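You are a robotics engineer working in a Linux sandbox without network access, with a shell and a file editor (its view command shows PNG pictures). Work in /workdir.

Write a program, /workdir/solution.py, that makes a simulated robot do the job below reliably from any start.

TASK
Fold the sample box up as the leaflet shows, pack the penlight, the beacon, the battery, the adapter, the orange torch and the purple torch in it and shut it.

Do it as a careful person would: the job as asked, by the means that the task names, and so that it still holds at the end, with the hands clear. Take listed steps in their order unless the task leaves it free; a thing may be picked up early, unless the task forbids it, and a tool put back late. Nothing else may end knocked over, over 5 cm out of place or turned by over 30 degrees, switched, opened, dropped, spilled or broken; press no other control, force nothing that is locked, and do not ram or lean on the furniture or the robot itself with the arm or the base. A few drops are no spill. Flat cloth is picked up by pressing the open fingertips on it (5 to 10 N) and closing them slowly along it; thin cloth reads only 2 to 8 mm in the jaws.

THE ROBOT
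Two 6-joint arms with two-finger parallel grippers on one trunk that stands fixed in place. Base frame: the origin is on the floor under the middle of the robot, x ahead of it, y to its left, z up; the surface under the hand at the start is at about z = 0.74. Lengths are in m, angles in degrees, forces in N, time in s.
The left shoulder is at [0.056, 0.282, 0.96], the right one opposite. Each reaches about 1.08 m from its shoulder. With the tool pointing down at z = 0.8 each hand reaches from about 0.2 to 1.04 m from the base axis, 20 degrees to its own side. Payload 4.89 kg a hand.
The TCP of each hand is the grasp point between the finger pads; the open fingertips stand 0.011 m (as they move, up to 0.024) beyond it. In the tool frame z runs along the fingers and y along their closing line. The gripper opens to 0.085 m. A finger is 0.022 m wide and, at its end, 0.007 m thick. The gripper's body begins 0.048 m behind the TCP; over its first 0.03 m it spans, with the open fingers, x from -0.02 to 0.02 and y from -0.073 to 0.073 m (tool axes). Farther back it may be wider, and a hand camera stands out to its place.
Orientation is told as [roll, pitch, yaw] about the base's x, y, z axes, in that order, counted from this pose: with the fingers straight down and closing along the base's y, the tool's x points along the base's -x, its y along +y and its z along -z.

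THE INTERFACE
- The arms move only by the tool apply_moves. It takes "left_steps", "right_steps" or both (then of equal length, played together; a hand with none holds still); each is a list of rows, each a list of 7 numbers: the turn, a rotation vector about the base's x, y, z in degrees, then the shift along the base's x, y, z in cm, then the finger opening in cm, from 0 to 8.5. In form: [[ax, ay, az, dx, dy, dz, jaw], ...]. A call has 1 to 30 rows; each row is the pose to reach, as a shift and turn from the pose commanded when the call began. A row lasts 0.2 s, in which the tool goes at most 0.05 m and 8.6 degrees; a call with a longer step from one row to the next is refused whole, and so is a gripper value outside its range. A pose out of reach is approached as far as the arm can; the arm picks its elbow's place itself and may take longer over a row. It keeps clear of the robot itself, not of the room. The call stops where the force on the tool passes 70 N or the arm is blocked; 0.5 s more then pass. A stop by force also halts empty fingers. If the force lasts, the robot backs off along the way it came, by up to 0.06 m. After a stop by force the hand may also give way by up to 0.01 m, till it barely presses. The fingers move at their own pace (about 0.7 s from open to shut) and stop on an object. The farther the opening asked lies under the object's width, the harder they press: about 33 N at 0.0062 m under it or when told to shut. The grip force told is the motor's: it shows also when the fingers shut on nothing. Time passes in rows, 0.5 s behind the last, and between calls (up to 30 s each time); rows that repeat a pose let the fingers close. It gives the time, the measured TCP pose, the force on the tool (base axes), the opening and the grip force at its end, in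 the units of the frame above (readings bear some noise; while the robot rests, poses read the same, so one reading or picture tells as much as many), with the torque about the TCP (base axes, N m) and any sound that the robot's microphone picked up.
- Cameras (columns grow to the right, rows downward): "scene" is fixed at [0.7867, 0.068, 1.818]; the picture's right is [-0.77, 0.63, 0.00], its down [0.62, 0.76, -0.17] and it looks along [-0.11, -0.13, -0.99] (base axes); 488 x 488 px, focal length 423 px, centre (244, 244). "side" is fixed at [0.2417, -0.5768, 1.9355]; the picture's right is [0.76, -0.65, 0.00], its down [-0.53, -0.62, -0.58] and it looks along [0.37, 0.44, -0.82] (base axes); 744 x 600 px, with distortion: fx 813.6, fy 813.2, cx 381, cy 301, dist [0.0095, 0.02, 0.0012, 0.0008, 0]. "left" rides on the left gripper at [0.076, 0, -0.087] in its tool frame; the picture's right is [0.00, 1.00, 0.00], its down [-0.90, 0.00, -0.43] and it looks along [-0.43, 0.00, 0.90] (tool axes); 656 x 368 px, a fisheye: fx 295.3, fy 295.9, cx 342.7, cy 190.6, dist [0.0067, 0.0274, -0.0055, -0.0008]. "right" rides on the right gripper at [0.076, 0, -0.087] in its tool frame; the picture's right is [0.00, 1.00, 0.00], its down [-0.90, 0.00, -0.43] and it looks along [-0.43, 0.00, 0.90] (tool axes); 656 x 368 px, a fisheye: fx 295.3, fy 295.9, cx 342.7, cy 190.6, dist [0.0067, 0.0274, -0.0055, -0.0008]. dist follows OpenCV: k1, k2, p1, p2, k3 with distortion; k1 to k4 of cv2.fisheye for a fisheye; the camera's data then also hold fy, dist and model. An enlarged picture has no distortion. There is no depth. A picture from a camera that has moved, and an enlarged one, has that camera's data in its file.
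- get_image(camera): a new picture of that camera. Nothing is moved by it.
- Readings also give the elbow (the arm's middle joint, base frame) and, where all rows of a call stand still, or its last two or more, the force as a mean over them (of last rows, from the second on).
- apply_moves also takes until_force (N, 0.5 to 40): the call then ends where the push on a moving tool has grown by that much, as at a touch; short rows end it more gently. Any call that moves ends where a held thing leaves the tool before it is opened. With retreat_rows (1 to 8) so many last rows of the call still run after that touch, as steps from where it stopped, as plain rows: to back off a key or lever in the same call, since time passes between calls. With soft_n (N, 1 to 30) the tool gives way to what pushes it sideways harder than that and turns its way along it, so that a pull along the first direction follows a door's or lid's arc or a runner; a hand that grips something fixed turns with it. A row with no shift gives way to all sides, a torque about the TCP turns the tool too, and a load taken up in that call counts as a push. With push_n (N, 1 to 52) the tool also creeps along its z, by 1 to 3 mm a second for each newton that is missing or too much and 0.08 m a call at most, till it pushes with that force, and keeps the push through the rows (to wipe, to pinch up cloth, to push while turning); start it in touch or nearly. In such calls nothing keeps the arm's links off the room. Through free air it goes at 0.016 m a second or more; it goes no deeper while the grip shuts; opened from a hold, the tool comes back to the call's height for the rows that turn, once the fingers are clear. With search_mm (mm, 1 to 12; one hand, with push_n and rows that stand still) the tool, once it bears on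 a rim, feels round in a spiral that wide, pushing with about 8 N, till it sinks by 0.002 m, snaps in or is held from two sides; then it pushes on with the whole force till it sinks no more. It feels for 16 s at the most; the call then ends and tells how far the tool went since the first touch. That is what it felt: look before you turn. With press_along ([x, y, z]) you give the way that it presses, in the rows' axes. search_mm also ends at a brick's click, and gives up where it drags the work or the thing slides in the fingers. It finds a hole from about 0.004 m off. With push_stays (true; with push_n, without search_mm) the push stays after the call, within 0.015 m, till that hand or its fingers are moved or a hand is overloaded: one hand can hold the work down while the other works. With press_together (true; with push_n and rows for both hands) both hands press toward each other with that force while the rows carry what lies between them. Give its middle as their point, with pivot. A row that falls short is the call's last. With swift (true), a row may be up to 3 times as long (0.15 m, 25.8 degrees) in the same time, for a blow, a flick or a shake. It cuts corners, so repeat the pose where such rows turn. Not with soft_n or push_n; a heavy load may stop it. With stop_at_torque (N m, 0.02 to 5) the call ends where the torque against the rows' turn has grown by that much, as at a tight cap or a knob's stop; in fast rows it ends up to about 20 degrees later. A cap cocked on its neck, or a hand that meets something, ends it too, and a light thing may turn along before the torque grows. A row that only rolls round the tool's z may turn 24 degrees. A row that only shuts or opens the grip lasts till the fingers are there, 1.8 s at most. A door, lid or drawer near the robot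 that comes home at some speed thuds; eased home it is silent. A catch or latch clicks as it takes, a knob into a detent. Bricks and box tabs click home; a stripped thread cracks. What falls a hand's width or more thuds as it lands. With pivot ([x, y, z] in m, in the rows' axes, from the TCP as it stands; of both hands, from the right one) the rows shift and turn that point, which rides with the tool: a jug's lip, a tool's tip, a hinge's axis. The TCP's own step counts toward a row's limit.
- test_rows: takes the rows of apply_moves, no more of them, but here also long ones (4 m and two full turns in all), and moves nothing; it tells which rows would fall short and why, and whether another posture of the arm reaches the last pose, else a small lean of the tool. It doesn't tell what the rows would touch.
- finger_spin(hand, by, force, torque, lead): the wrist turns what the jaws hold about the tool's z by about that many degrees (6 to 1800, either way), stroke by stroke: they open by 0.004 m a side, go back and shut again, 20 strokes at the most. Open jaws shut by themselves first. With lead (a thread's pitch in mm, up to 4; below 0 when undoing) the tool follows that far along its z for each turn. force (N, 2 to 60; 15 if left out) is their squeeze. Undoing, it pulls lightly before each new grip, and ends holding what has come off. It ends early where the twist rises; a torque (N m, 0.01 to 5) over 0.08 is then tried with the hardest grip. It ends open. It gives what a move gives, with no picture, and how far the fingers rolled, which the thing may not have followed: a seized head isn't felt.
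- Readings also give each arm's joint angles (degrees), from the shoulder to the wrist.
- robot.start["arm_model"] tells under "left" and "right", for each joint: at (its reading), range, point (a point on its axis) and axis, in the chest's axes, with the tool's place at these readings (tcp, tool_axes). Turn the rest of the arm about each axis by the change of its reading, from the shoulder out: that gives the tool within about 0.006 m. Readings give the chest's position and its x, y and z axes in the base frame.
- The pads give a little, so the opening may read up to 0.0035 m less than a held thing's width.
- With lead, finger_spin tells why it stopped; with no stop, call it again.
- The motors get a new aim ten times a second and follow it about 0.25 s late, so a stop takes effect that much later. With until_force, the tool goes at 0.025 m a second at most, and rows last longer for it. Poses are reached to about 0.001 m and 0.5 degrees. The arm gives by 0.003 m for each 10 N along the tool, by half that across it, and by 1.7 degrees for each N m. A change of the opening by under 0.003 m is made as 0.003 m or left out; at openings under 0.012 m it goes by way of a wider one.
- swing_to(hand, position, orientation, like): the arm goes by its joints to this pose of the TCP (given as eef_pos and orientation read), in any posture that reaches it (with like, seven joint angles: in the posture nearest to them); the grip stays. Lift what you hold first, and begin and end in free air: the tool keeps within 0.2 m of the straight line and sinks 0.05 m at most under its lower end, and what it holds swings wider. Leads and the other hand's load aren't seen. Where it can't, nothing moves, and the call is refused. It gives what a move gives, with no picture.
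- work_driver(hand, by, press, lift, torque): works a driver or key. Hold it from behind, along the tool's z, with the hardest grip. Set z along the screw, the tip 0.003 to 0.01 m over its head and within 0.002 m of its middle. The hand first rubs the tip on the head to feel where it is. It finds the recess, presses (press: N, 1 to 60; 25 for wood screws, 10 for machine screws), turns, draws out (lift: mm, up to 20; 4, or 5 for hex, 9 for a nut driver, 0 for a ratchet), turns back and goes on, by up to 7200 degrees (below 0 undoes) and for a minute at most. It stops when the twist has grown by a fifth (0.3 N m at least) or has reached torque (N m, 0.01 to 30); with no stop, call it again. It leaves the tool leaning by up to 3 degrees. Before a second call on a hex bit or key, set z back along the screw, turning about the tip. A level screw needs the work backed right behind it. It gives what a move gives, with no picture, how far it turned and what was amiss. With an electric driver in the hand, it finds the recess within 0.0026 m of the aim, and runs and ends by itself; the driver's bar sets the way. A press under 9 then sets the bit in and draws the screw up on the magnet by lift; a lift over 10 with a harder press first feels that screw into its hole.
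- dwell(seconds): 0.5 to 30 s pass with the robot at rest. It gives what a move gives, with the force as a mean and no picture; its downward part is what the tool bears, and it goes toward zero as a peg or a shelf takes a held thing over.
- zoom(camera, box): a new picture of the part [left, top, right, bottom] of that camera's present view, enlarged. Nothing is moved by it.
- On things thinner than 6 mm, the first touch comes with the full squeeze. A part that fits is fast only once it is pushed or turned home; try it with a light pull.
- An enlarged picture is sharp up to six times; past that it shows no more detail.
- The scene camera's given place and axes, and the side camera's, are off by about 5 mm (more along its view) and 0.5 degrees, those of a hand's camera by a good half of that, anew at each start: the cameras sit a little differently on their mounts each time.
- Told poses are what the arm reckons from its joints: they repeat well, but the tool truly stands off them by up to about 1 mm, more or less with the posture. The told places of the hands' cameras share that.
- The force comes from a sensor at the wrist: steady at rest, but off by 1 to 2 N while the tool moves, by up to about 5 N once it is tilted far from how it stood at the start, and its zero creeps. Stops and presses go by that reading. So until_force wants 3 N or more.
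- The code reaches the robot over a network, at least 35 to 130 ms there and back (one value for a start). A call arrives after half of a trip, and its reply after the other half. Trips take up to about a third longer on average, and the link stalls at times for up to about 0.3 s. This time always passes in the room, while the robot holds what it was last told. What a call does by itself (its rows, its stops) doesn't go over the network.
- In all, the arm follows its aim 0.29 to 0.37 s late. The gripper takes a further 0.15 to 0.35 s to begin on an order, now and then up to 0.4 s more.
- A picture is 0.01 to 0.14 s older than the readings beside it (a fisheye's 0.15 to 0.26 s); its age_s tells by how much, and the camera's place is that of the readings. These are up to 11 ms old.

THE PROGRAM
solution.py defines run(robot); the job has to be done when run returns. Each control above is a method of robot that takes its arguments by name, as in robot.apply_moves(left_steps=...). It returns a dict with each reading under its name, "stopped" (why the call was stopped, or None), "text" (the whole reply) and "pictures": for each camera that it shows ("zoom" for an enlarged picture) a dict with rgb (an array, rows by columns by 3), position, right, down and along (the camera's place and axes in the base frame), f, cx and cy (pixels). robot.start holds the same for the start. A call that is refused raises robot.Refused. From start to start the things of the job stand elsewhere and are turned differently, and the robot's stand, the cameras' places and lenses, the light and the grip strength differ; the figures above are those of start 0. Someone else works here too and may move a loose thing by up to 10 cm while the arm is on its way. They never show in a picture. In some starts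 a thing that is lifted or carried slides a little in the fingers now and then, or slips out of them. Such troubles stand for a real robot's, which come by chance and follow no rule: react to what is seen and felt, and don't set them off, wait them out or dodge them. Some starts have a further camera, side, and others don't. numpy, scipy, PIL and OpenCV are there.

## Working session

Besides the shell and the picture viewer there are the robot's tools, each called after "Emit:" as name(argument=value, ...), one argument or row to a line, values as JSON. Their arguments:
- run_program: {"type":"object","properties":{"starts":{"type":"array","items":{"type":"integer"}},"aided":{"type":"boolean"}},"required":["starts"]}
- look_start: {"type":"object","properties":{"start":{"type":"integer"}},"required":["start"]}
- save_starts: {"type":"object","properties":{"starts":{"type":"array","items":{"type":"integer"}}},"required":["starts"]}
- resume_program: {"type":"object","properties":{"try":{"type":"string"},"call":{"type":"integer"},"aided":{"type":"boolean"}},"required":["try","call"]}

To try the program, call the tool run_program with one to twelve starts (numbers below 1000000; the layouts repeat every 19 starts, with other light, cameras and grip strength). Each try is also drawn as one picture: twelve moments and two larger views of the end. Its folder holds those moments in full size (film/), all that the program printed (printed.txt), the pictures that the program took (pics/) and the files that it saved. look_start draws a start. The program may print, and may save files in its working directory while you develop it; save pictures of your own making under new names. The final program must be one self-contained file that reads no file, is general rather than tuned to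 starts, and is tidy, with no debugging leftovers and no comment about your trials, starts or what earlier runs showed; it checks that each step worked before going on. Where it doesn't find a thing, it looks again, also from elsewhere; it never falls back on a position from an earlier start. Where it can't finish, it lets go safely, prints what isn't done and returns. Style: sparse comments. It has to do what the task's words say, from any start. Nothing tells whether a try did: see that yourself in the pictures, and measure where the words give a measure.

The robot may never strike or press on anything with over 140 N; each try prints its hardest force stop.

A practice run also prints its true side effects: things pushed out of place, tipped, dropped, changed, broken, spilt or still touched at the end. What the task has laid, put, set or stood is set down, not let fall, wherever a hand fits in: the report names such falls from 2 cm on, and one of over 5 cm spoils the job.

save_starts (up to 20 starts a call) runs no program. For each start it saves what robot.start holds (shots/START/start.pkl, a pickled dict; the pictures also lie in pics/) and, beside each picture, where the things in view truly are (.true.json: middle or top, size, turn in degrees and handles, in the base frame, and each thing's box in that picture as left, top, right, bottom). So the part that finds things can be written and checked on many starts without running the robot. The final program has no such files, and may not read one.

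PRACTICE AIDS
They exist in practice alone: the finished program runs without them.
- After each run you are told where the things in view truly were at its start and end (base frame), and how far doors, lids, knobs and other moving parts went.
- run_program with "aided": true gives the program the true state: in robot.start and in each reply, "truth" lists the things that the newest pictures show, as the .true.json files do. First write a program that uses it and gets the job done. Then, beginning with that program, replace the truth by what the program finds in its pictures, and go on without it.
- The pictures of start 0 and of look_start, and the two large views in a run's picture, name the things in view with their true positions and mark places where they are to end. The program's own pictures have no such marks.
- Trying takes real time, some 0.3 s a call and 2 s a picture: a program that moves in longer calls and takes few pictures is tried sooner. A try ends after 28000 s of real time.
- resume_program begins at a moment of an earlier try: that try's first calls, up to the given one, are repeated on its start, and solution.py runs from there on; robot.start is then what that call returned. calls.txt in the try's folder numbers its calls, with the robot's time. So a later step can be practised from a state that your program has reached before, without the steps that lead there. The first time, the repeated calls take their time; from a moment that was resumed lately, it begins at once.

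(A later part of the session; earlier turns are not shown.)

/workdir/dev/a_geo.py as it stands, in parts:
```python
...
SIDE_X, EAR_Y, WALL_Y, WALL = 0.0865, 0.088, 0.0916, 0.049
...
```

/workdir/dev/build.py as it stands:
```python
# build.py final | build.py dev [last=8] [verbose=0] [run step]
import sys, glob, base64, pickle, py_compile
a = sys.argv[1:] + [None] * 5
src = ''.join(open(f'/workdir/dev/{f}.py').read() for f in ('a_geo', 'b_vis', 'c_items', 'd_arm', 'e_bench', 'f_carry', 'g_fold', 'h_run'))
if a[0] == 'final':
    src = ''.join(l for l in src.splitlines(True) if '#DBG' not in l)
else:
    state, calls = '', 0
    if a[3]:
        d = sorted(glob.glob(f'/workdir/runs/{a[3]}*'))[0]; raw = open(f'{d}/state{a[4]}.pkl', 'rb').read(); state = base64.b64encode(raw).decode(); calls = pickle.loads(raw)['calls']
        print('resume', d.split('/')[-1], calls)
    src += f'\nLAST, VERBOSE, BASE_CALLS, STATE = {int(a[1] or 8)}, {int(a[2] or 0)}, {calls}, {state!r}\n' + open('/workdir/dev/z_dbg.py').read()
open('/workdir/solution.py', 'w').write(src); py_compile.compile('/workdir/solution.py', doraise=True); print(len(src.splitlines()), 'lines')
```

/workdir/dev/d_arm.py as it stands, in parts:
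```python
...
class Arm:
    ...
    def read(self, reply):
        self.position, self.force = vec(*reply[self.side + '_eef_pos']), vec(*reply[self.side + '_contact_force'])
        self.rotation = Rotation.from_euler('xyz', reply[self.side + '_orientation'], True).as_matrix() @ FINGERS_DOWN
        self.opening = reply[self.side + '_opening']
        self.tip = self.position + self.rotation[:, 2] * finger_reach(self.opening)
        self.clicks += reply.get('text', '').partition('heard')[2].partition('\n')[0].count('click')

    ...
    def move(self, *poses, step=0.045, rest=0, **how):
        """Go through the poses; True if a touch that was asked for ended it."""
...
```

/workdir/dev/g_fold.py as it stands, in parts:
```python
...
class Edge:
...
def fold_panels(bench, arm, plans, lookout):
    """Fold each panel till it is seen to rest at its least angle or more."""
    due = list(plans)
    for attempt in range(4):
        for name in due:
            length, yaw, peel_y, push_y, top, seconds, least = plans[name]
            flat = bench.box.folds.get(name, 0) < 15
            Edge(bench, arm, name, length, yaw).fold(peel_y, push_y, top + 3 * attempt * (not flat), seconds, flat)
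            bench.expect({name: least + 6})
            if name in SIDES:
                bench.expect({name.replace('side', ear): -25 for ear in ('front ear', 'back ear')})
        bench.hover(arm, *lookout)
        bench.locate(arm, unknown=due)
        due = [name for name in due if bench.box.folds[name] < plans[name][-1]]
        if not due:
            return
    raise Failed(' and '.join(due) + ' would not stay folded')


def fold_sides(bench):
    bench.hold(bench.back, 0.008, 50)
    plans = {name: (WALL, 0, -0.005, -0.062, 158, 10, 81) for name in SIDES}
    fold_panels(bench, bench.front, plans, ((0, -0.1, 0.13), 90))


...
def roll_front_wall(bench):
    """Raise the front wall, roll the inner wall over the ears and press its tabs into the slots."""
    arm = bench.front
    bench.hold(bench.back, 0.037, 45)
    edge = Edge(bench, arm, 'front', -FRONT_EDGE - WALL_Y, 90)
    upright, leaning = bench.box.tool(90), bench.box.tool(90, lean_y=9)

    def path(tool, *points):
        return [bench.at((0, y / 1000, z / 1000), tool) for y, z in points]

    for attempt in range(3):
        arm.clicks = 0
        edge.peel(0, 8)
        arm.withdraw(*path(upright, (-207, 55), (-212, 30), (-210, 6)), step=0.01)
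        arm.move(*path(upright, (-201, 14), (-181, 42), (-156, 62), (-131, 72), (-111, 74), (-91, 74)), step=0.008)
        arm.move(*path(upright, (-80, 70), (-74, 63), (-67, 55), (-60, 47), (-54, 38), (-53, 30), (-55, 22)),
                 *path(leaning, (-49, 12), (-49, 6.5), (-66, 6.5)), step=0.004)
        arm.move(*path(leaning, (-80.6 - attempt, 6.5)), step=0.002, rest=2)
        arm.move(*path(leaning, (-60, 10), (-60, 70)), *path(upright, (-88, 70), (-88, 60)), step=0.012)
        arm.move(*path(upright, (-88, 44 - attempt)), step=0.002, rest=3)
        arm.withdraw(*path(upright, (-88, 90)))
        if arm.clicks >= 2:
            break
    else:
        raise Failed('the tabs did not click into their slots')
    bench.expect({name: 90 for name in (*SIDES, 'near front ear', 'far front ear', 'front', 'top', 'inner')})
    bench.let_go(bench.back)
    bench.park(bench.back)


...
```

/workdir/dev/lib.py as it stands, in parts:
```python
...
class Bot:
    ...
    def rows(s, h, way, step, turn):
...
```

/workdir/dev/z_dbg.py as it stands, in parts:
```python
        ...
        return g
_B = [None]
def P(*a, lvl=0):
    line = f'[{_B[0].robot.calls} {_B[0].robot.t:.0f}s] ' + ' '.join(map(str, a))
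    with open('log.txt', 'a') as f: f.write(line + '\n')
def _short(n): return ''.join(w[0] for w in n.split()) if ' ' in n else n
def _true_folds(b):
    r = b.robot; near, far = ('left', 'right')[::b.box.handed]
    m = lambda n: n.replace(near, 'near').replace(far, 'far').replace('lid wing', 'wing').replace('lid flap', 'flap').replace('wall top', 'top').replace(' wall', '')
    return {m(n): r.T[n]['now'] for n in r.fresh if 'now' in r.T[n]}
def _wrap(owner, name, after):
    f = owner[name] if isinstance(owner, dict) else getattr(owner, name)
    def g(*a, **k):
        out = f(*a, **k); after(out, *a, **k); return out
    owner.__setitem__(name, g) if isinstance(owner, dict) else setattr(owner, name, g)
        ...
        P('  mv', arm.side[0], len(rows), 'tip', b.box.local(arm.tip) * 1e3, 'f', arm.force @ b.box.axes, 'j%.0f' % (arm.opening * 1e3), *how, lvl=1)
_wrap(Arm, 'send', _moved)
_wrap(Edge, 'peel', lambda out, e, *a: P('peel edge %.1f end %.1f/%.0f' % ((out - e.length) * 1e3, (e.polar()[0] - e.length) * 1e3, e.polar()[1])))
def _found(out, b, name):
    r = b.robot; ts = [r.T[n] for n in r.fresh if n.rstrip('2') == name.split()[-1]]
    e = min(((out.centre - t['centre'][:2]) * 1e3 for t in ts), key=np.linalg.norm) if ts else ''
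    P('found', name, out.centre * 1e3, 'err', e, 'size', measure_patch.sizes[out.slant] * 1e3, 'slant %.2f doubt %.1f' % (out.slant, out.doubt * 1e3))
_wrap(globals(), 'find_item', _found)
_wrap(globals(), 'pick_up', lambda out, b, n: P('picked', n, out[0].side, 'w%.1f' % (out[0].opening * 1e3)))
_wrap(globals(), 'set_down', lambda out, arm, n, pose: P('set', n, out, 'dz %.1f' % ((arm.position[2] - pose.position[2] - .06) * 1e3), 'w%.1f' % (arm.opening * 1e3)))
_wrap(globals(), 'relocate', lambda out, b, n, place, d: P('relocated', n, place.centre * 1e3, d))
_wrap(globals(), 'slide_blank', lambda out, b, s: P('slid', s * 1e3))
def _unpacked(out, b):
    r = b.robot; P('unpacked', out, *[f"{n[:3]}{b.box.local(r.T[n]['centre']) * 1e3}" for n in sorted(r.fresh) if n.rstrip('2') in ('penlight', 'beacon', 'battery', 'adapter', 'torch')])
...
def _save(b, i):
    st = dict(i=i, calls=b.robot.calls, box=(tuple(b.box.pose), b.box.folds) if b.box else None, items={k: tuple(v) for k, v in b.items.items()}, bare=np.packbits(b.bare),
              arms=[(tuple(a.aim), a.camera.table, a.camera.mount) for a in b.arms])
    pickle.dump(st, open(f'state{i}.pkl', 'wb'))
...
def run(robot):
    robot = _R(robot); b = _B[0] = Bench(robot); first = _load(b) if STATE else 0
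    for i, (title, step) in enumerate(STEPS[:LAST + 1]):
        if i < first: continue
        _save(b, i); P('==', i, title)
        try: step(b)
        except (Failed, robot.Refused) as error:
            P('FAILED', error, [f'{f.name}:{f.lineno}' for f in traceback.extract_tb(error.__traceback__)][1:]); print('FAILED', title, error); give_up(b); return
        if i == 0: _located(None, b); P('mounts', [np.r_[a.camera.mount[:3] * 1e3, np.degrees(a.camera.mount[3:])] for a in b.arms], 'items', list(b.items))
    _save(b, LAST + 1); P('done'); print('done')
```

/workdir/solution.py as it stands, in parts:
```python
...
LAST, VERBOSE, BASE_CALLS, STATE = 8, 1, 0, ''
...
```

```bash
cd /workdir/dev; python3 - <<'E'
s=open('g_fold.py').read()
s=s.replace("(WALL, 0, -0.005, -0.062, 158, 10, 81)","(WALL, 0, -0.005, -0.062, 167, 10, 89)").replace("name.replace('side', ear): -25","name.replace('side', ear): -32")
s=s.replace("""        arm.move(*path(upright, (-201, 14), (-181, 42), (-156, 62), (-131, 72), (-111, 74), (-91, 74)), step=0.008)
        arm.move(*path(upright, (-80, 70), (-74, 63), (-67, 55), (-60, 47), (-54, 38), (-53, 30), (-55, 22)),
""","""        arm.move(*path(upright, (-201, 14), (-181, 30), (-156, 40), (-131, 42), (-104, 42)), step=0.008)
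        arm.move(*path(upright, (-103, 56), (-96, 66), (-86, 70)), step=0.004)
        arm.move(*path(upright, (-78, 68), (-72, 63), (-65, 55), (-59, 47), (-54, 38), (-53, 30), (-55, 22)),
""")
open('g_fold.py','w').write(s)
s=open('z_dbg.py').read()
s=s.replace("_wrap(Arm, 'send', _moved)\n","""_wrap(Arm, 'send', _moved)
_send = Arm.send
def _fine(arm, rows, **how):
    b = _B[0]
    if VERBOSE < 2 or how or _B[1] not in FINE or np.linalg.norm(rows[0].position - rows[min(1, len(rows) - 1)].position) > 0.0085: return _send(arm, rows, **how)
    for i in range(0, len(rows), 4):
        st = _send(arm, rows[i:i + 4])
        b.robot.get_image(camera='side' if 'side' in _B[2] else 'scene'); t = _true_folds(b)
        P('     ', *[f'{_short(n)}={v:.0f}' for n, v in sorted(t.items()) if abs(v) > 1])
        if st: return st
Arm.send = _fine
""").replace("_B = [None]","_B = [None, 0, ('side',)]\nFINE = (4, 8)").replace("_save(b, i); P('==', i, title)","_save(b, i); P('==', i, title); _B[1] = i")
open('z_dbg.py','w').write(s)
E
python3 build.py dev 4 2 038 2
```

```text
resume 038_start1 18
1282 lines
```

Emit:
resume_program(
  try="038_start1",
  call=18,
  aided=true,
)

```text
start 1: the program ran to its end; ended at 273 s after 119 calls; force stops 0; side effects: none; picture: runs/039_start1/film.png
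truly, at the start (base frame, m): sample box middle [0.62, -0.182, 0.741], turned -5.0 degrees; penlight middle [0.651, 0.302, 0.749], turned -40.0 degrees; sample box inside top [0.62, -0.18, 0.743], turned -5.0 degrees; beacon middle [0.884, 0.322, 0.753], turned 3.0 degrees; battery middle [0.758, 0.243, 0.748], turned -129.0 degrees; adapter middle [0.814, -0.505, 0.751], turned -67.0 degrees; torch middle [0.543, -0.462, 0.751], turned -17.0 degrees; torch middle [0.645, -0.481, 0.751], turned -20.0 degrees; sample box lid flap middle [0.648, 0.151, 0.741], turned to 0.0 degrees (shut 90.0, open 0.0); sample box left lid wing middle [0.539, 0.056, 0.741], turned to 0.0 degrees (shut 90.0, open 0.0); sample box lid middle [0.639, 0.044, 0.741], turned to 0.0 degrees (shut 90.0, open 0.0); sample box inner wall middle [0.606, -0.353, 0.741], turned to 0.0 degrees (shut 90.0, open 0.0); sample box wall top middle [0.608, -0.326, 0.741], turned to -0.0 degrees (shut 90.0, open 0.0); sample box right lid wing middle [0.74, 0.039, 0.741], turned to 0.0 degrees (shut 90.0, open 0.0); sample box front wall middle [0.61, -0.298, 0.741], turned to -0.0 degrees (shut 90.0, open 0.0); sample box right front ear middle [0.721, -0.308, 0.741], turned to -0.0 degrees (shut 90.0, open 0.0)
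truly, at the end (base frame, m): sample box middle [0.627, -0.183, 0.741], turned -5.0 degrees; penlight middle [0.651, 0.302, 0.749], turned -40.0 degrees; sample box inside top [0.627, -0.181, 0.743], turned -5.0 degrees; beacon middle [0.884, 0.322, 0.753], turned 3.0 degrees; battery middle [0.758, 0.243, 0.748], turned -129.0 degrees; adapter middle [0.814, -0.505, 0.751], turned -67.0 degrees; torch middle [0.543, -0.462, 0.751], turned -17.0 degrees; torch middle [0.645, -0.481, 0.751], turned -20.0 degrees; sample box left back ear middle [0.575, -0.093, 0.765], turned to 95.6 degrees (shut 90.0, open 0.0); sample box right back ear middle [0.692, -0.101, 0.765], turned to 93.6 degrees (shut 90.0, open 0.0); sample box inner wall middle [0.617, -0.304, 0.802], turned to 15.2 degrees (shut 90.0, open 0.0); sample box left side middle [0.541, -0.176, 0.766], turned to 91.7 degrees (shut 90.0, open 0.0); sample box right side middle [0.712, -0.189, 0.766], turned to 91.7 degrees (shut 90.0, open 0.0); sample box back wall middle [0.636, -0.067, 0.742], turned to 0.2 degrees (shut 90.0, open 0.0); sample box wall top middle [0.616, -0.312, 0.775], turned to 55.3 degrees (shut 90.0, open 0.0); sample box left front ear middle [0.563, -0.267, 0.765], turned to 88.2 degrees (shut 90.0, open 0.0)
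truly, parts that move: sample box lid flap turns from 90 (shut) to 0 (open) degrees: 0 at the start, 0 to 0 on the way, 0 at the end; sample box left lid wing turns from 90 (shut) to 0 (open) degrees: 0 at the start, 0 to 0 on the way, 0 at the end; sample box lid turns from 90 (shut) to 0 (open) degrees: 0 at the start, 0 to 0 on the way, -0 at the end; sample box inner wall turns from 90 (shut) to 0 (open) degrees: 0 at the start, 0 to 35.5 on the way, 15.2 at the end; sample box wall top turns from 90 (shut) to 0 (open) degrees: -0 at the start, -0 to 104 on the way, 55.3 at the end; sample box right lid wing turns from 90 (shut) to 0 (open) degrees: 0 at the start, 0 to 0 on the way, -0 at the end; sample box front wall turns from 90 (shut) to 0 (open) degrees: -0 at the start, -0 to 71.8 on the way, 70.8 at the end; sample box right front ear turns from 90 (shut) to 0 (open) degrees: -0 at the start, -74.7 to 130.3 on the way, 94.9 at the end
FAILED rolling the front wall the right arm stopped: it fell short
```

```bash
cd /workdir/dev; cat > lg.py <<'E'
import sys, glob, os, re
run = max(glob.glob('/workdir/runs/*'), key=os.path.getmtime) if sys.argv[1] == 'last' else glob.glob(f'/workdir/runs/{sys.argv[1]}*')[0]
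fine = sys.argv[2] if len(sys.argv) > 2 else ''
step = ''; out = []
for l in open(run + '/log.txt'):
    l = re.sub(r' +', ' ', l.rstrip()).replace('[ ', '[')
    if ' == ' in l: step = l.split(' == ')[1][0]
    if 'held thing' in l and step not in '17': continue
    detail = ' mv ' in l or re.match(r'\[\d+ \d+s\]( \w+=-?\d+)*$', l)
    if detail and step not in fine: continue
    if detail and ' mv ' not in l: out[-1] += l[l.index(']') + 1:]; continue
    out.append(l.replace(' mv ', ' ').replace('push_n press_along', 'push').replace(' j0', '')[:230])
print('\n'.join(out))
E
python3 lg.py last 4
```

```text
[18 25s] == 2 folding up the sides
[24 37s] locate [619.6 -182.5 -4.8] err [-0.3 -0.5] m199 c0
[31 49s] peel edge -1.5 end -3.1/54
[44 84s] peel edge 4.2 end 2.0/53
[52 110s] locate [623.5 -183.4 -4.6] err [-1.5 -0.5] m240 c2 ns=95/94 nfe=-42/-40 nbe=-32/-40 fs=96/95 ffe=-43/nan fbe=-32/-42
[52 110s] == 3 folding in the ears
[65 149s] locate [626.4 -183.3 -4.3] err [0.4 -0.3] m271 c12 ns=88/88 nfe=80/79 nbe=-39/-40 fs=91/90 ffe=80/77 fbe=-41/-42
[74 167s] locate [623.9 -183.1 -4.6] err [-1.1 -0.2] m314 c3 ns=89/88 nfe=80/79 nbe=-38/nan fs=91/90 ffe=80/77 fbe=-44/nan
[87 211s] locate [624.8 -183.1 -4.5] err [-0.2 -0.1] m268 c1 ns=89/88 nfe=82/79 nbe=95/96 fs=89/88 ffe=80/77 fbe=95/94
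[90 217s] == 4 rolling the front wall
[91 220s] l 4 tip [24.1 95.4 111.1] f [-0.2 -0. 0. ] j30 fbe=94 ffe=77 fs=88 nbe=96 ns=88
[93 221s] l 4 tip [14.3 69.4 73.9] f [-0.2 -0.4 -0.5] j30 fbe=94 ffe=77 fs=88 nbe=96 nfe=79 ns=88
[95 223s] l 4 tip [3. 43.4 56.1] f [0.2 -0.7 -0.7] j30 fbe=94 ffe=77 fs=88 nbe=96 nfe=79 ns=88
[97 224s] l 2 tip [-0.3 37. 17.8] f [-1.5 -0.9 -0.1] j30 fbe=94 ffe=77 fs=88 nbe=96 nfe=79 ns=88
[99 226s] l 6 tip [0. 37. 8.7] f [-0.7 -1.1 0.2] j30 until_force
[100 227s] l 5 tip [0.9 37. 8.1] f [-8.4 3.2 43. ] j32 push push_stays
[101 231s] r 9 tip [19. -93. 139.8] f [0. -0.3 0.6]
[103 232s] locate [624.7 -183.1 -4.5] err [-0.3 -0.2] m249 c1 ns=89/88 nfe=83/79 nbe=95/96 fs=89/88 ffe=80/77 fbe=95/94
[104 235s] r 14 tip [-0.3 -207.2 9. ] f [-0.2 0.6 0.3]
[105 237s] r 7 tip [-0.3 -206.7 0.2] f [-0.9 0. 1.6] until_force
[106 239s] r 5 tip [-0.5 -204.4 0.4] f [-0.5 -7.2 0.8] push
[107 241s] r 7 tip [-0.4 -200.7 25.8] f [0.6 -5.2 0.8] push
[108 244s] r 9 tip [-0.3 -185.5 55.8] f [-0.2 -6.1 2. ] push
[109 246s] r 8 tip [-0.3 -163.5 76.1] f [-1.1 -4.3 2.5] push
[109 246s] peel edge 0.9 end -4.6/51
[110 249s] r 12 tip [-0.5 -209. 6.1] f [-0.6 -0.5 1.1]
[111 250s] r 4 tip [0. -195.9 24.1] f [0. -11.7 4.8] fbe=94 fs=85 front=6 inner=10 nbe=96 ns=86 top=19
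[113 252s] r 4 tip [0.2 -169.7 36.2] f [0.2 -3.8 2.2] fbe=94 fs=85 front=24 inner=10 nbe=96 ns=86 top=32
[115 254s] r 4 tip [-0.3 -146.5 42.5] f [-1.7 -6.2 4.3] fbe=94 ffe=77 front=32 inner=13 nbe=96 nfe=79 top=46
[117 255s] r 4 tip [0. -120.5 46.3] f [-2.5 -8.1 10.4] fbe=94 ffe=89 front=50 inner=5 nbe=96 nfe=88 top=102
[119 256s] r 2 tip [0.1 -108.6 49.3] f [-5.2 -13.4 18.1] fbe=94 ffe=112 front=64 inner=3 nbe=96 nfe=112 top=104
[121 258s] r 4 tip [0.1 -104.4 56.8] f [0.4 -2.3 1.4] fbe=94 ffe=88 front=67 inner=4 nbe=96 nfe=88 top=83
[123 259s] r 4 tip [0.4 -96.9 66. ] f [-0.6 -1.1 1.2] fbe=94 ffe=87 front=62 inner=4 nbe=96 nfe=87 top=80
[125 261s] r 3 tip [0. -86.4 70.1] f [-0.7 -1.4 1.3] fbe=94 ffe=87 front=61 inner=5 nbe=96 nfe=87 top=83
[127 262s] r 4 tip [0.2 -75.9 65.9] f [-0.9 -1.8 2.2] fbe=94 ffe=87 front=62 inner=6 nbe=96 nfe=87 top=90
[129 264s] r 4 tip [-0. -65.1 55.9] f [-0.1 -1.3 3.5] fbe=94 ffe=88 front=63 inner=9 nbe=96 nfe=89 top=99
[131 265s] r 4 tip [0.6 -60.6 51.1] f [-2.2 -8.6 16.8] fbe=94 ffe=102 front=67 inner=30 nbe=96 nfe=103 top=83
[133 267s] r 4 tip [0.7 -56.5 48.4] f [-8. -9.3 38.2] fbe=94 ffe=110 front=72 inner=36 nbe=96 nfe=110 top=79
[134 267s] FAILED the right arm stopped: it fell short ['roll_front_wall:1040', 'move:497']
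[135 269s] l 5 tip [0.1 37.7 54.5] f [0.1 -0.9 -0.9] j30
[136 271s] l 6 tip [0.7 37.1 107.7] f [-0.7 -1. -1.4] j30
[137 273s] r 5 tip [0.4 -55. 148.5] f [-0.7 0.1 0.2]
```

```bash
cd /workdir; ls; ls dev runs | head -120
```

```text
__pycache__
dev
pics
runs
shots
solution.py
start0
tmp
dev:
a_geo.py
b_vis.py
build.py
c_items.py
d_arm.py
e1.py
e10.py
e11.py
e12.py
e13.py
e14.py
e15.py
e2.py
e3.py
e4.py
e5.py
e6.py
e7.py
e8.py
e9.py
e_bench.py
f_carry.py
g_fold.py
h_run.py
lg.py
lib.py
m.py
mk.sh
prim.py
t1.py
t2.py
t3.py
t4.py
t5.py
t6.py
t7.py
t8.py
tr.py
x1.py
z_dbg.py

runs:
002_start3
003_start1
004_start1
005_start1
006_start1
007_start1
008_start1
009_start1
010_start1
011_start1
012_start1
013_start1
014_start1
015_start1
016_start1
017_start1
018_start1
019_start1
020_start1
021_start1
022_start1
023_start1
024_start1
025_start1
026_start1
027_start1
028_start1
029_start1
030_start1
031_start1
032_start1
033_start1
034_start1
035_start1
036_start1
037_start5
038_start1
039_start1
```

```bash
cd /workdir/dev; wc -l *.py | tail -60; cat a_geo.py; cat d_arm.py
```

```text
   145 a_geo.py
   156 b_vis.py
    13 build.py
    77 c_items.py
   141 d_arm.py
    21 e1.py
    16 e10.py
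    19 e11.py
    16 e12.py
    17 e13.py
    30 e14.py
    34 e15.py
    29 e2.py
    19 e3.py
    16 e4.py
     3 e5.py
    17 e6.py
    15 e7.py
    15 e8.py
    10 e9.py
   124 e_bench.py
   242 f_carry.py
   273 g_fold.py
    29 h_run.py
    13 lg.py
    94 lib.py
    15 m.py
   227 prim.py
    21 t1.py
    19 t2.py
    22 t3.py
    18 t4.py
    21 t5.py
    14 t6.py
     9 t7.py
    16 t8.py
    25 tr.py
    19 x1.py
    93 z_dbg.py
  2103 total
"""Fold the sample box as its leaflet shows, pack the six samples and shut it."""
from collections import namedtuple

import cv2
import numpy as np
from scipy.ndimage import maximum_filter1d
from scipy.spatial.distance import cdist
from scipy.spatial.transform import Rotation

HANDS = ('left', 'right')
TABLE = 0.74
CARD = 0.003
UP = np.array([0.0, 0.0, 1.0])
FINGERS_DOWN = np.diag([-1.0, 1.0, -1.0])

# Box frame: origin under the middle of the base, y towards the lid, x away from the robot.
SIDE_X, EAR_Y, WALL_Y, WALL = 0.0865, 0.088, 0.0916, 0.049
LID_Y, LID, WING_X, FLAP = 0.1405, 0.173, 0.082, 0.040
FLAP_Y, FRONT_EDGE, RIM = LID_Y + LID, -0.1925, 0.052


class Failed(Exception):
    pass


def vec(*values):
    return np.array(values, float)


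def cos_sin(degrees):
    return np.cos(np.radians(degrees)), np.sin(np.radians(degrees))


def turn(axis, degrees):
    return Rotation.from_rotvec(vec(*axis) * np.radians(degrees)).as_matrix()


def make_panels():
    """name -> (parent, a point of its crease, the way out from the crease, outline), lying flat."""
    def both(*half):
        return list(half) + [(-x, y) for x, y in half[::-1]]

    panels = {
        'base': (None, None, None, both((SIDE_X, -WALL_Y), (SIDE_X, WALL_Y))),
        'front': ('base', (0, -WALL_Y), (0, -1), both((0.087, -WALL_Y), (0.087, -0.1406))),
        'top': ('front', (0, -0.1406), (0, -1), both((0.083, -0.1406), (0.083, -0.1475))),
        'inner': ('top', (0, -0.1475), (0, -1), both(
            (0.083, -0.1475), (0.080, FRONT_EDGE), (0.065, FRONT_EDGE), (0.064, -0.196),
            (0.030, -0.196), (0.029, FRONT_EDGE))),
        'back': ('base', (0, WALL_Y), (0, 1), both((0.0855, WALL_Y), (0.0855, LID_Y))),
        'lid': ('back', (0, LID_Y), (0, 1), both((WING_X, LID_Y), (WING_X, FLAP_Y))),
        'flap': ('lid', (0, FLAP_Y), (0, 1), both((0.076, FLAP_Y), (0.065, FLAP_Y + FLAP))),
    }
    for s, where in ((-1, 'near '), (1, 'far ')):
        def mirrored(*outline):
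            return [(s * x, y) for x, y in outline]

        edge = SIDE_X + WALL
        panels[where + 'side'] = ('base', (s * SIDE_X, 0), (s, 0), mirrored(
            (SIDE_X, -EAR_Y), (edge, -EAR_Y), (edge, EAR_Y), (SIDE_X, EAR_Y)))
        for way, name, end in ((-1, 'front ear', 0.1465), (1, 'back ear', 0.143)):
            panels[where + name] = (where + 'side', (0, way * EAR_Y), (0, way), mirrored(
                (0.0885, way * EAR_Y), (0.134, way * EAR_Y), (0.134, way * (end - 0.02)),
                (0.124, way * end), (0.0885, way * end)))
        panels[where + 'wing'] = ('lid', (s * WING_X, 0), (s, 0), mirrored(
            (WING_X, 0.1465), (0.0907, 0.148), (0.099, 0.1535), (0.107, 0.1625), (0.114, 0.1745),
            (0.122, 0.1925), (0.122, 0.292), (WING_X, 0.306)))
    return panels


PANELS = make_panels()


def placements(folds):
    """name -> (rotation, shift) that take a panel from its flat place to its folded one."""
    placed = {}
    for name, (parent, crease, out, _) in PANELS.items():
        if parent is None:
            placed[name] = np.eye(3), np.zeros(3)
            continue
        pivot, bend = vec(*crease, CARD / 2), turn((out[1], -out[0], 0), folds.get(name, 0))
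        rotation, shift = placed[parent]
        placed[name] = rotation @ bend, shift + rotation @ (pivot - bend @ pivot)
    return placed


def outline_samples():
    """Points round both faces of each panel, with the outline's direction at each."""
    names, points, tangents, faces = [], [], [], []
    for name, (*_, outline) in PANELS.items():
        for z in (0, CARD):
            corners = np.array([(x, y, z) for x, y in outline])
            first = len(points)
            for a, b in zip(corners, np.roll(corners, -1, 0)):
                count = int(np.linalg.norm(b - a) / 0.004) + 1
                points += [a + (b - a) * k / count for k in range(count)]
                tangents += [(b - a) / np.linalg.norm(b - a)] * count
            names += [name] * (len(points) - first)
            faces.append(slice(first, len(points)))
    return np.array(names), np.array(points), np.array(tangents), faces


OWNER, OUTLINE, TANGENT, FACES = outline_samples()
MEMBERS = {name: np.flatnonzero(OWNER == name) for name in PANELS}


class Box:
    """Where the box lies and how far each crease is folded."""

    def __init__(self, x, y, yaw, folds):
        self.pose, self.folds = vec(x, y, yaw), dict(folds)
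        c, s = cos_sin(yaw)
        self.handed = 1 if c > 0 else -1
        self.origin = vec(x, y, TABLE)
        self.axes = np.array([(c * self.handed, s * self.handed, 0), (-s, c, 0), UP]).T

    def world(self, point):
        return self.origin + np.asarray(point, float) @ self.axes.T

    def local(self, point):
        return (np.asarray(point, float) - self.origin) @ self.axes

    def tool(self, yaw=0, lean_y=0, lean_x=0):
        """Fingers down, closing along y at yaw 0, the gripper's body leaning towards +y and +x."""
        rotation = turn((0, 1, 0), lean_x) @ turn((1, 0, 0), -lean_y) @ turn(UP, yaw)
        return self.axes @ rotation @ FINGERS_DOWN @ np.diag([1, self.handed, 1])

    def folded(self, flat=OUTLINE):
        points = np.empty_like(flat)
        for name, (rotation, shift) in placements(self.folds).items():
            points[MEMBERS[name]] = flat[MEMBERS[name]] @ rotation.T + shift
        return self.world(points)

    def surface(self):
        """Points spread over all panels."""
        points = self.folded()
        rings = [points[index].mean(0) * (1 - scale) + points[index] * scale
                 for index in MEMBERS.values() for scale in (1, 0.6, 0.2)]
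        return np.vstack(rings)[::5]

    def with_folds(self, changes):
        return Box(*self.pose, {**self.folds, **changes})

    def shifted(self, by):
        return Box(*(self.pose + (*by, 0)), self.folds)


Pose = namedtuple('Pose', 'position rotation jaw')
PAD = 0.011


def finger_reach(jaw):
    """How far the fingertips stand beyond the TCP."""
    return 0.0102 + 0.013 * np.sqrt(max(0, 1 - (jaw / 0.085) ** 2))


def tip_pose(point, rotation, jaw=0):
    return Pose(point - rotation[:, 2] * finger_reach(jaw), rotation, jaw)


def raised(pose, by):
    return pose._replace(position=pose.position + UP * by)


def attitude(pose):
    return Rotation.from_matrix(pose.rotation @ FINGERS_DOWN).as_rotvec()


def turn_between(a, b):
    return np.degrees(np.linalg.norm(attitude(b) - attitude(a)))


def blend(a, b, share):
    """Turns go by way of the fingers-down pose, which keeps the wrist off its limits."""
    rotation = Rotation.from_rotvec(attitude(a) * (1 - share) + attitude(b) * share).as_matrix()
    return Pose(a.position * (1 - share) + b.position * share, rotation @ FINGERS_DOWN, b.jaw)


def hand_points(pose, load):
    """Points on the underside of the fingers, what they hold, the knuckles, the body and the camera."""
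    half, reach = pose.jaw / 2, finger_reach(pose.jaw)
    levels = ((0, max(PAD, load), half + 0.007, reach), (0, 0.018, half + 0.028, -0.02),
              (0, 0.04, 0.055, -0.06), (0.076, 0.02, 0.02, -0.07))
    points = [(x + a * dx, b * dy, z) for x, dx, dy, z in levels
              for a in (-1, -0.5, 0, 0.5, 1) for b in (-1, 0, 1)]
    return pose.position + np.array(points) @ pose.rotation.T


def overlap(pose, obstacles, margin, load=0):
    """How far the hand has to rise to be above the obstacle points that come within margin of it."""
    hand = hand_points(pose, load)
    near = cdist(hand[:, :2], obstacles[:, :2]) < margin
    return np.where(near, obstacles[:, 2] - hand[:, 2:], -1).max()


class Arm:
    def __init__(self, robot, side):
        self.robot, self.side, self.camera, self.clicks = robot, side, Camera(), 0
        self.outward = 1 if side == 'left' else -1
        self.shoulder = vec(0.06, 0.42 * self.outward, 0.96)
        self.read(robot.start)
        self.aim = Pose(self.position, self.rotation, min(self.opening, 0.085))

    def read(self, reply):
        self.position, self.force = vec(*reply[self.side + '_eef_pos']), vec(*reply[self.side + '_contact_force'])
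        self.rotation = Rotation.from_euler('xyz', reply[self.side + '_orientation'], True).as_matrix() @ FINGERS_DOWN
        self.opening = reply[self.side + '_opening']
        self.tip = self.position + self.rotation[:, 2] * finger_reach(self.opening)
        self.clicks += reply.get('text', '').partition('heard')[2].partition('\n')[0].count('click')

    def spare_reach(self, pose):
        along = pose.rotation[:, 2]
        wrist = pose.position - 0.242 * along - self.shoulder
        bearing = np.arctan2(wrist[1], wrist[0]) + self.outward * np.arcsin(0.133 / np.hypot(*wrist[:2]))
        ahead = vec(np.cos(bearing), np.sin(bearing), 0)
        link = np.cross(np.cross(ahead, UP), along)
        wrist -= 0.1 * link / np.linalg.norm(link) * np.sign(link @ ahead)
        return 0.817 - np.hypot(wrist @ ahead, wrist[2])

    def reachable(self, pose):
        """The pose, leant towards the shoulder if it is out of reach otherwise."""
        axis = np.cross(pose.position - self.shoulder, UP)
        for degrees in range(0, 31, 2):
            leant = pose._replace(rotation=turn(axis / np.linalg.norm(axis), degrees) @ pose.rotation)
            if self.spare_reach(leant) > 0.005:
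                break
        return leant

    def sync(self, loaded=False):
        """Take the measured pose for the commanded one, less what the arm gives under its load."""
        along = self.rotation[:, 2]
        give = 0.00015 * (self.force + along * (self.force @ along)) * loaded
        self.aim = Pose(self.position - give, self.rotation, self.aim.jaw)

    def send(self, rows, **how):
        steps = [[*Rotation.from_matrix(row.rotation @ self.aim.rotation.T).as_rotvec(degrees=True).tolist(),
                  *((row.position - self.aim.position) * 100).tolist(), float(row.jaw * 100)] for row in rows]
        reply = self.robot.apply_moves(**{self.side + '_steps': steps}, **how)
        self.read(reply)
        self.aim, stopped = rows[-1], reply['stopped']
        if not stopped and 'push_n' not in how and np.linalg.norm(self.position - self.aim.position) > 0.015:
            stopped = 'it fell short'
        if stopped or 'push_n' in how:
            self.sync(loaded=not stopped)
        return stopped

    def move(self, *poses, step=0.045, rest=0, **how):
        """Go through the poses; True if a touch that was asked for ended it."""
        rows = []
        for a, b in zip((self.aim, *poses), poses):
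            count = int(max(np.linalg.norm(b.position - a.position) / step, turn_between(a, b) / 8.4)) + 1
            rows += [blend(a, b, (k + 1) / count) for k in range(count)]
        rows += rows[-1:] * rest
        for first in range(0, len(rows), 30):
            batch = rows[first:first + 30]
            stopped = self.send(batch, **how)
            if not stopped:
                continue
            if 'held thing' in stopped:
                reached = np.argmin([np.linalg.norm(row.position - self.position) for row in batch])
                return self.move(*rows[first + reached:], step=step, **how)
            if 'until_force' in how and 'as was asked' in stopped:
                return True
            raise Failed(f'the {self.side} arm stopped: {stopped}')
        return False

    def touch(self, pose, force=4, step=0.004):
        return self.move(pose, step=step, until_force=force)

    def press(self, force, way, *poses, **how):
        self.move(*poses or [self.aim], rest=0 if poses else 4, push_n=force, press_along=way.tolist(), **how)

    def withdraw(self, *poses, step=0.015):
        """Move out of a loaded touch into free air."""
        self.move(*poses, step=step, rest=1)
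        self.sync()

    def set_jaw(self, jaw):
        self.move(self.aim._replace(jaw=min(jaw, 0.085)), rest=1)

    def wait(self, seconds):
        self.read(self.robot.dwell(seconds=seconds))

    def look(self):
        self.wait(0.5)
        return View(self.robot.get_image(camera=self.side)['pictures'][self.side], self.camera)
```

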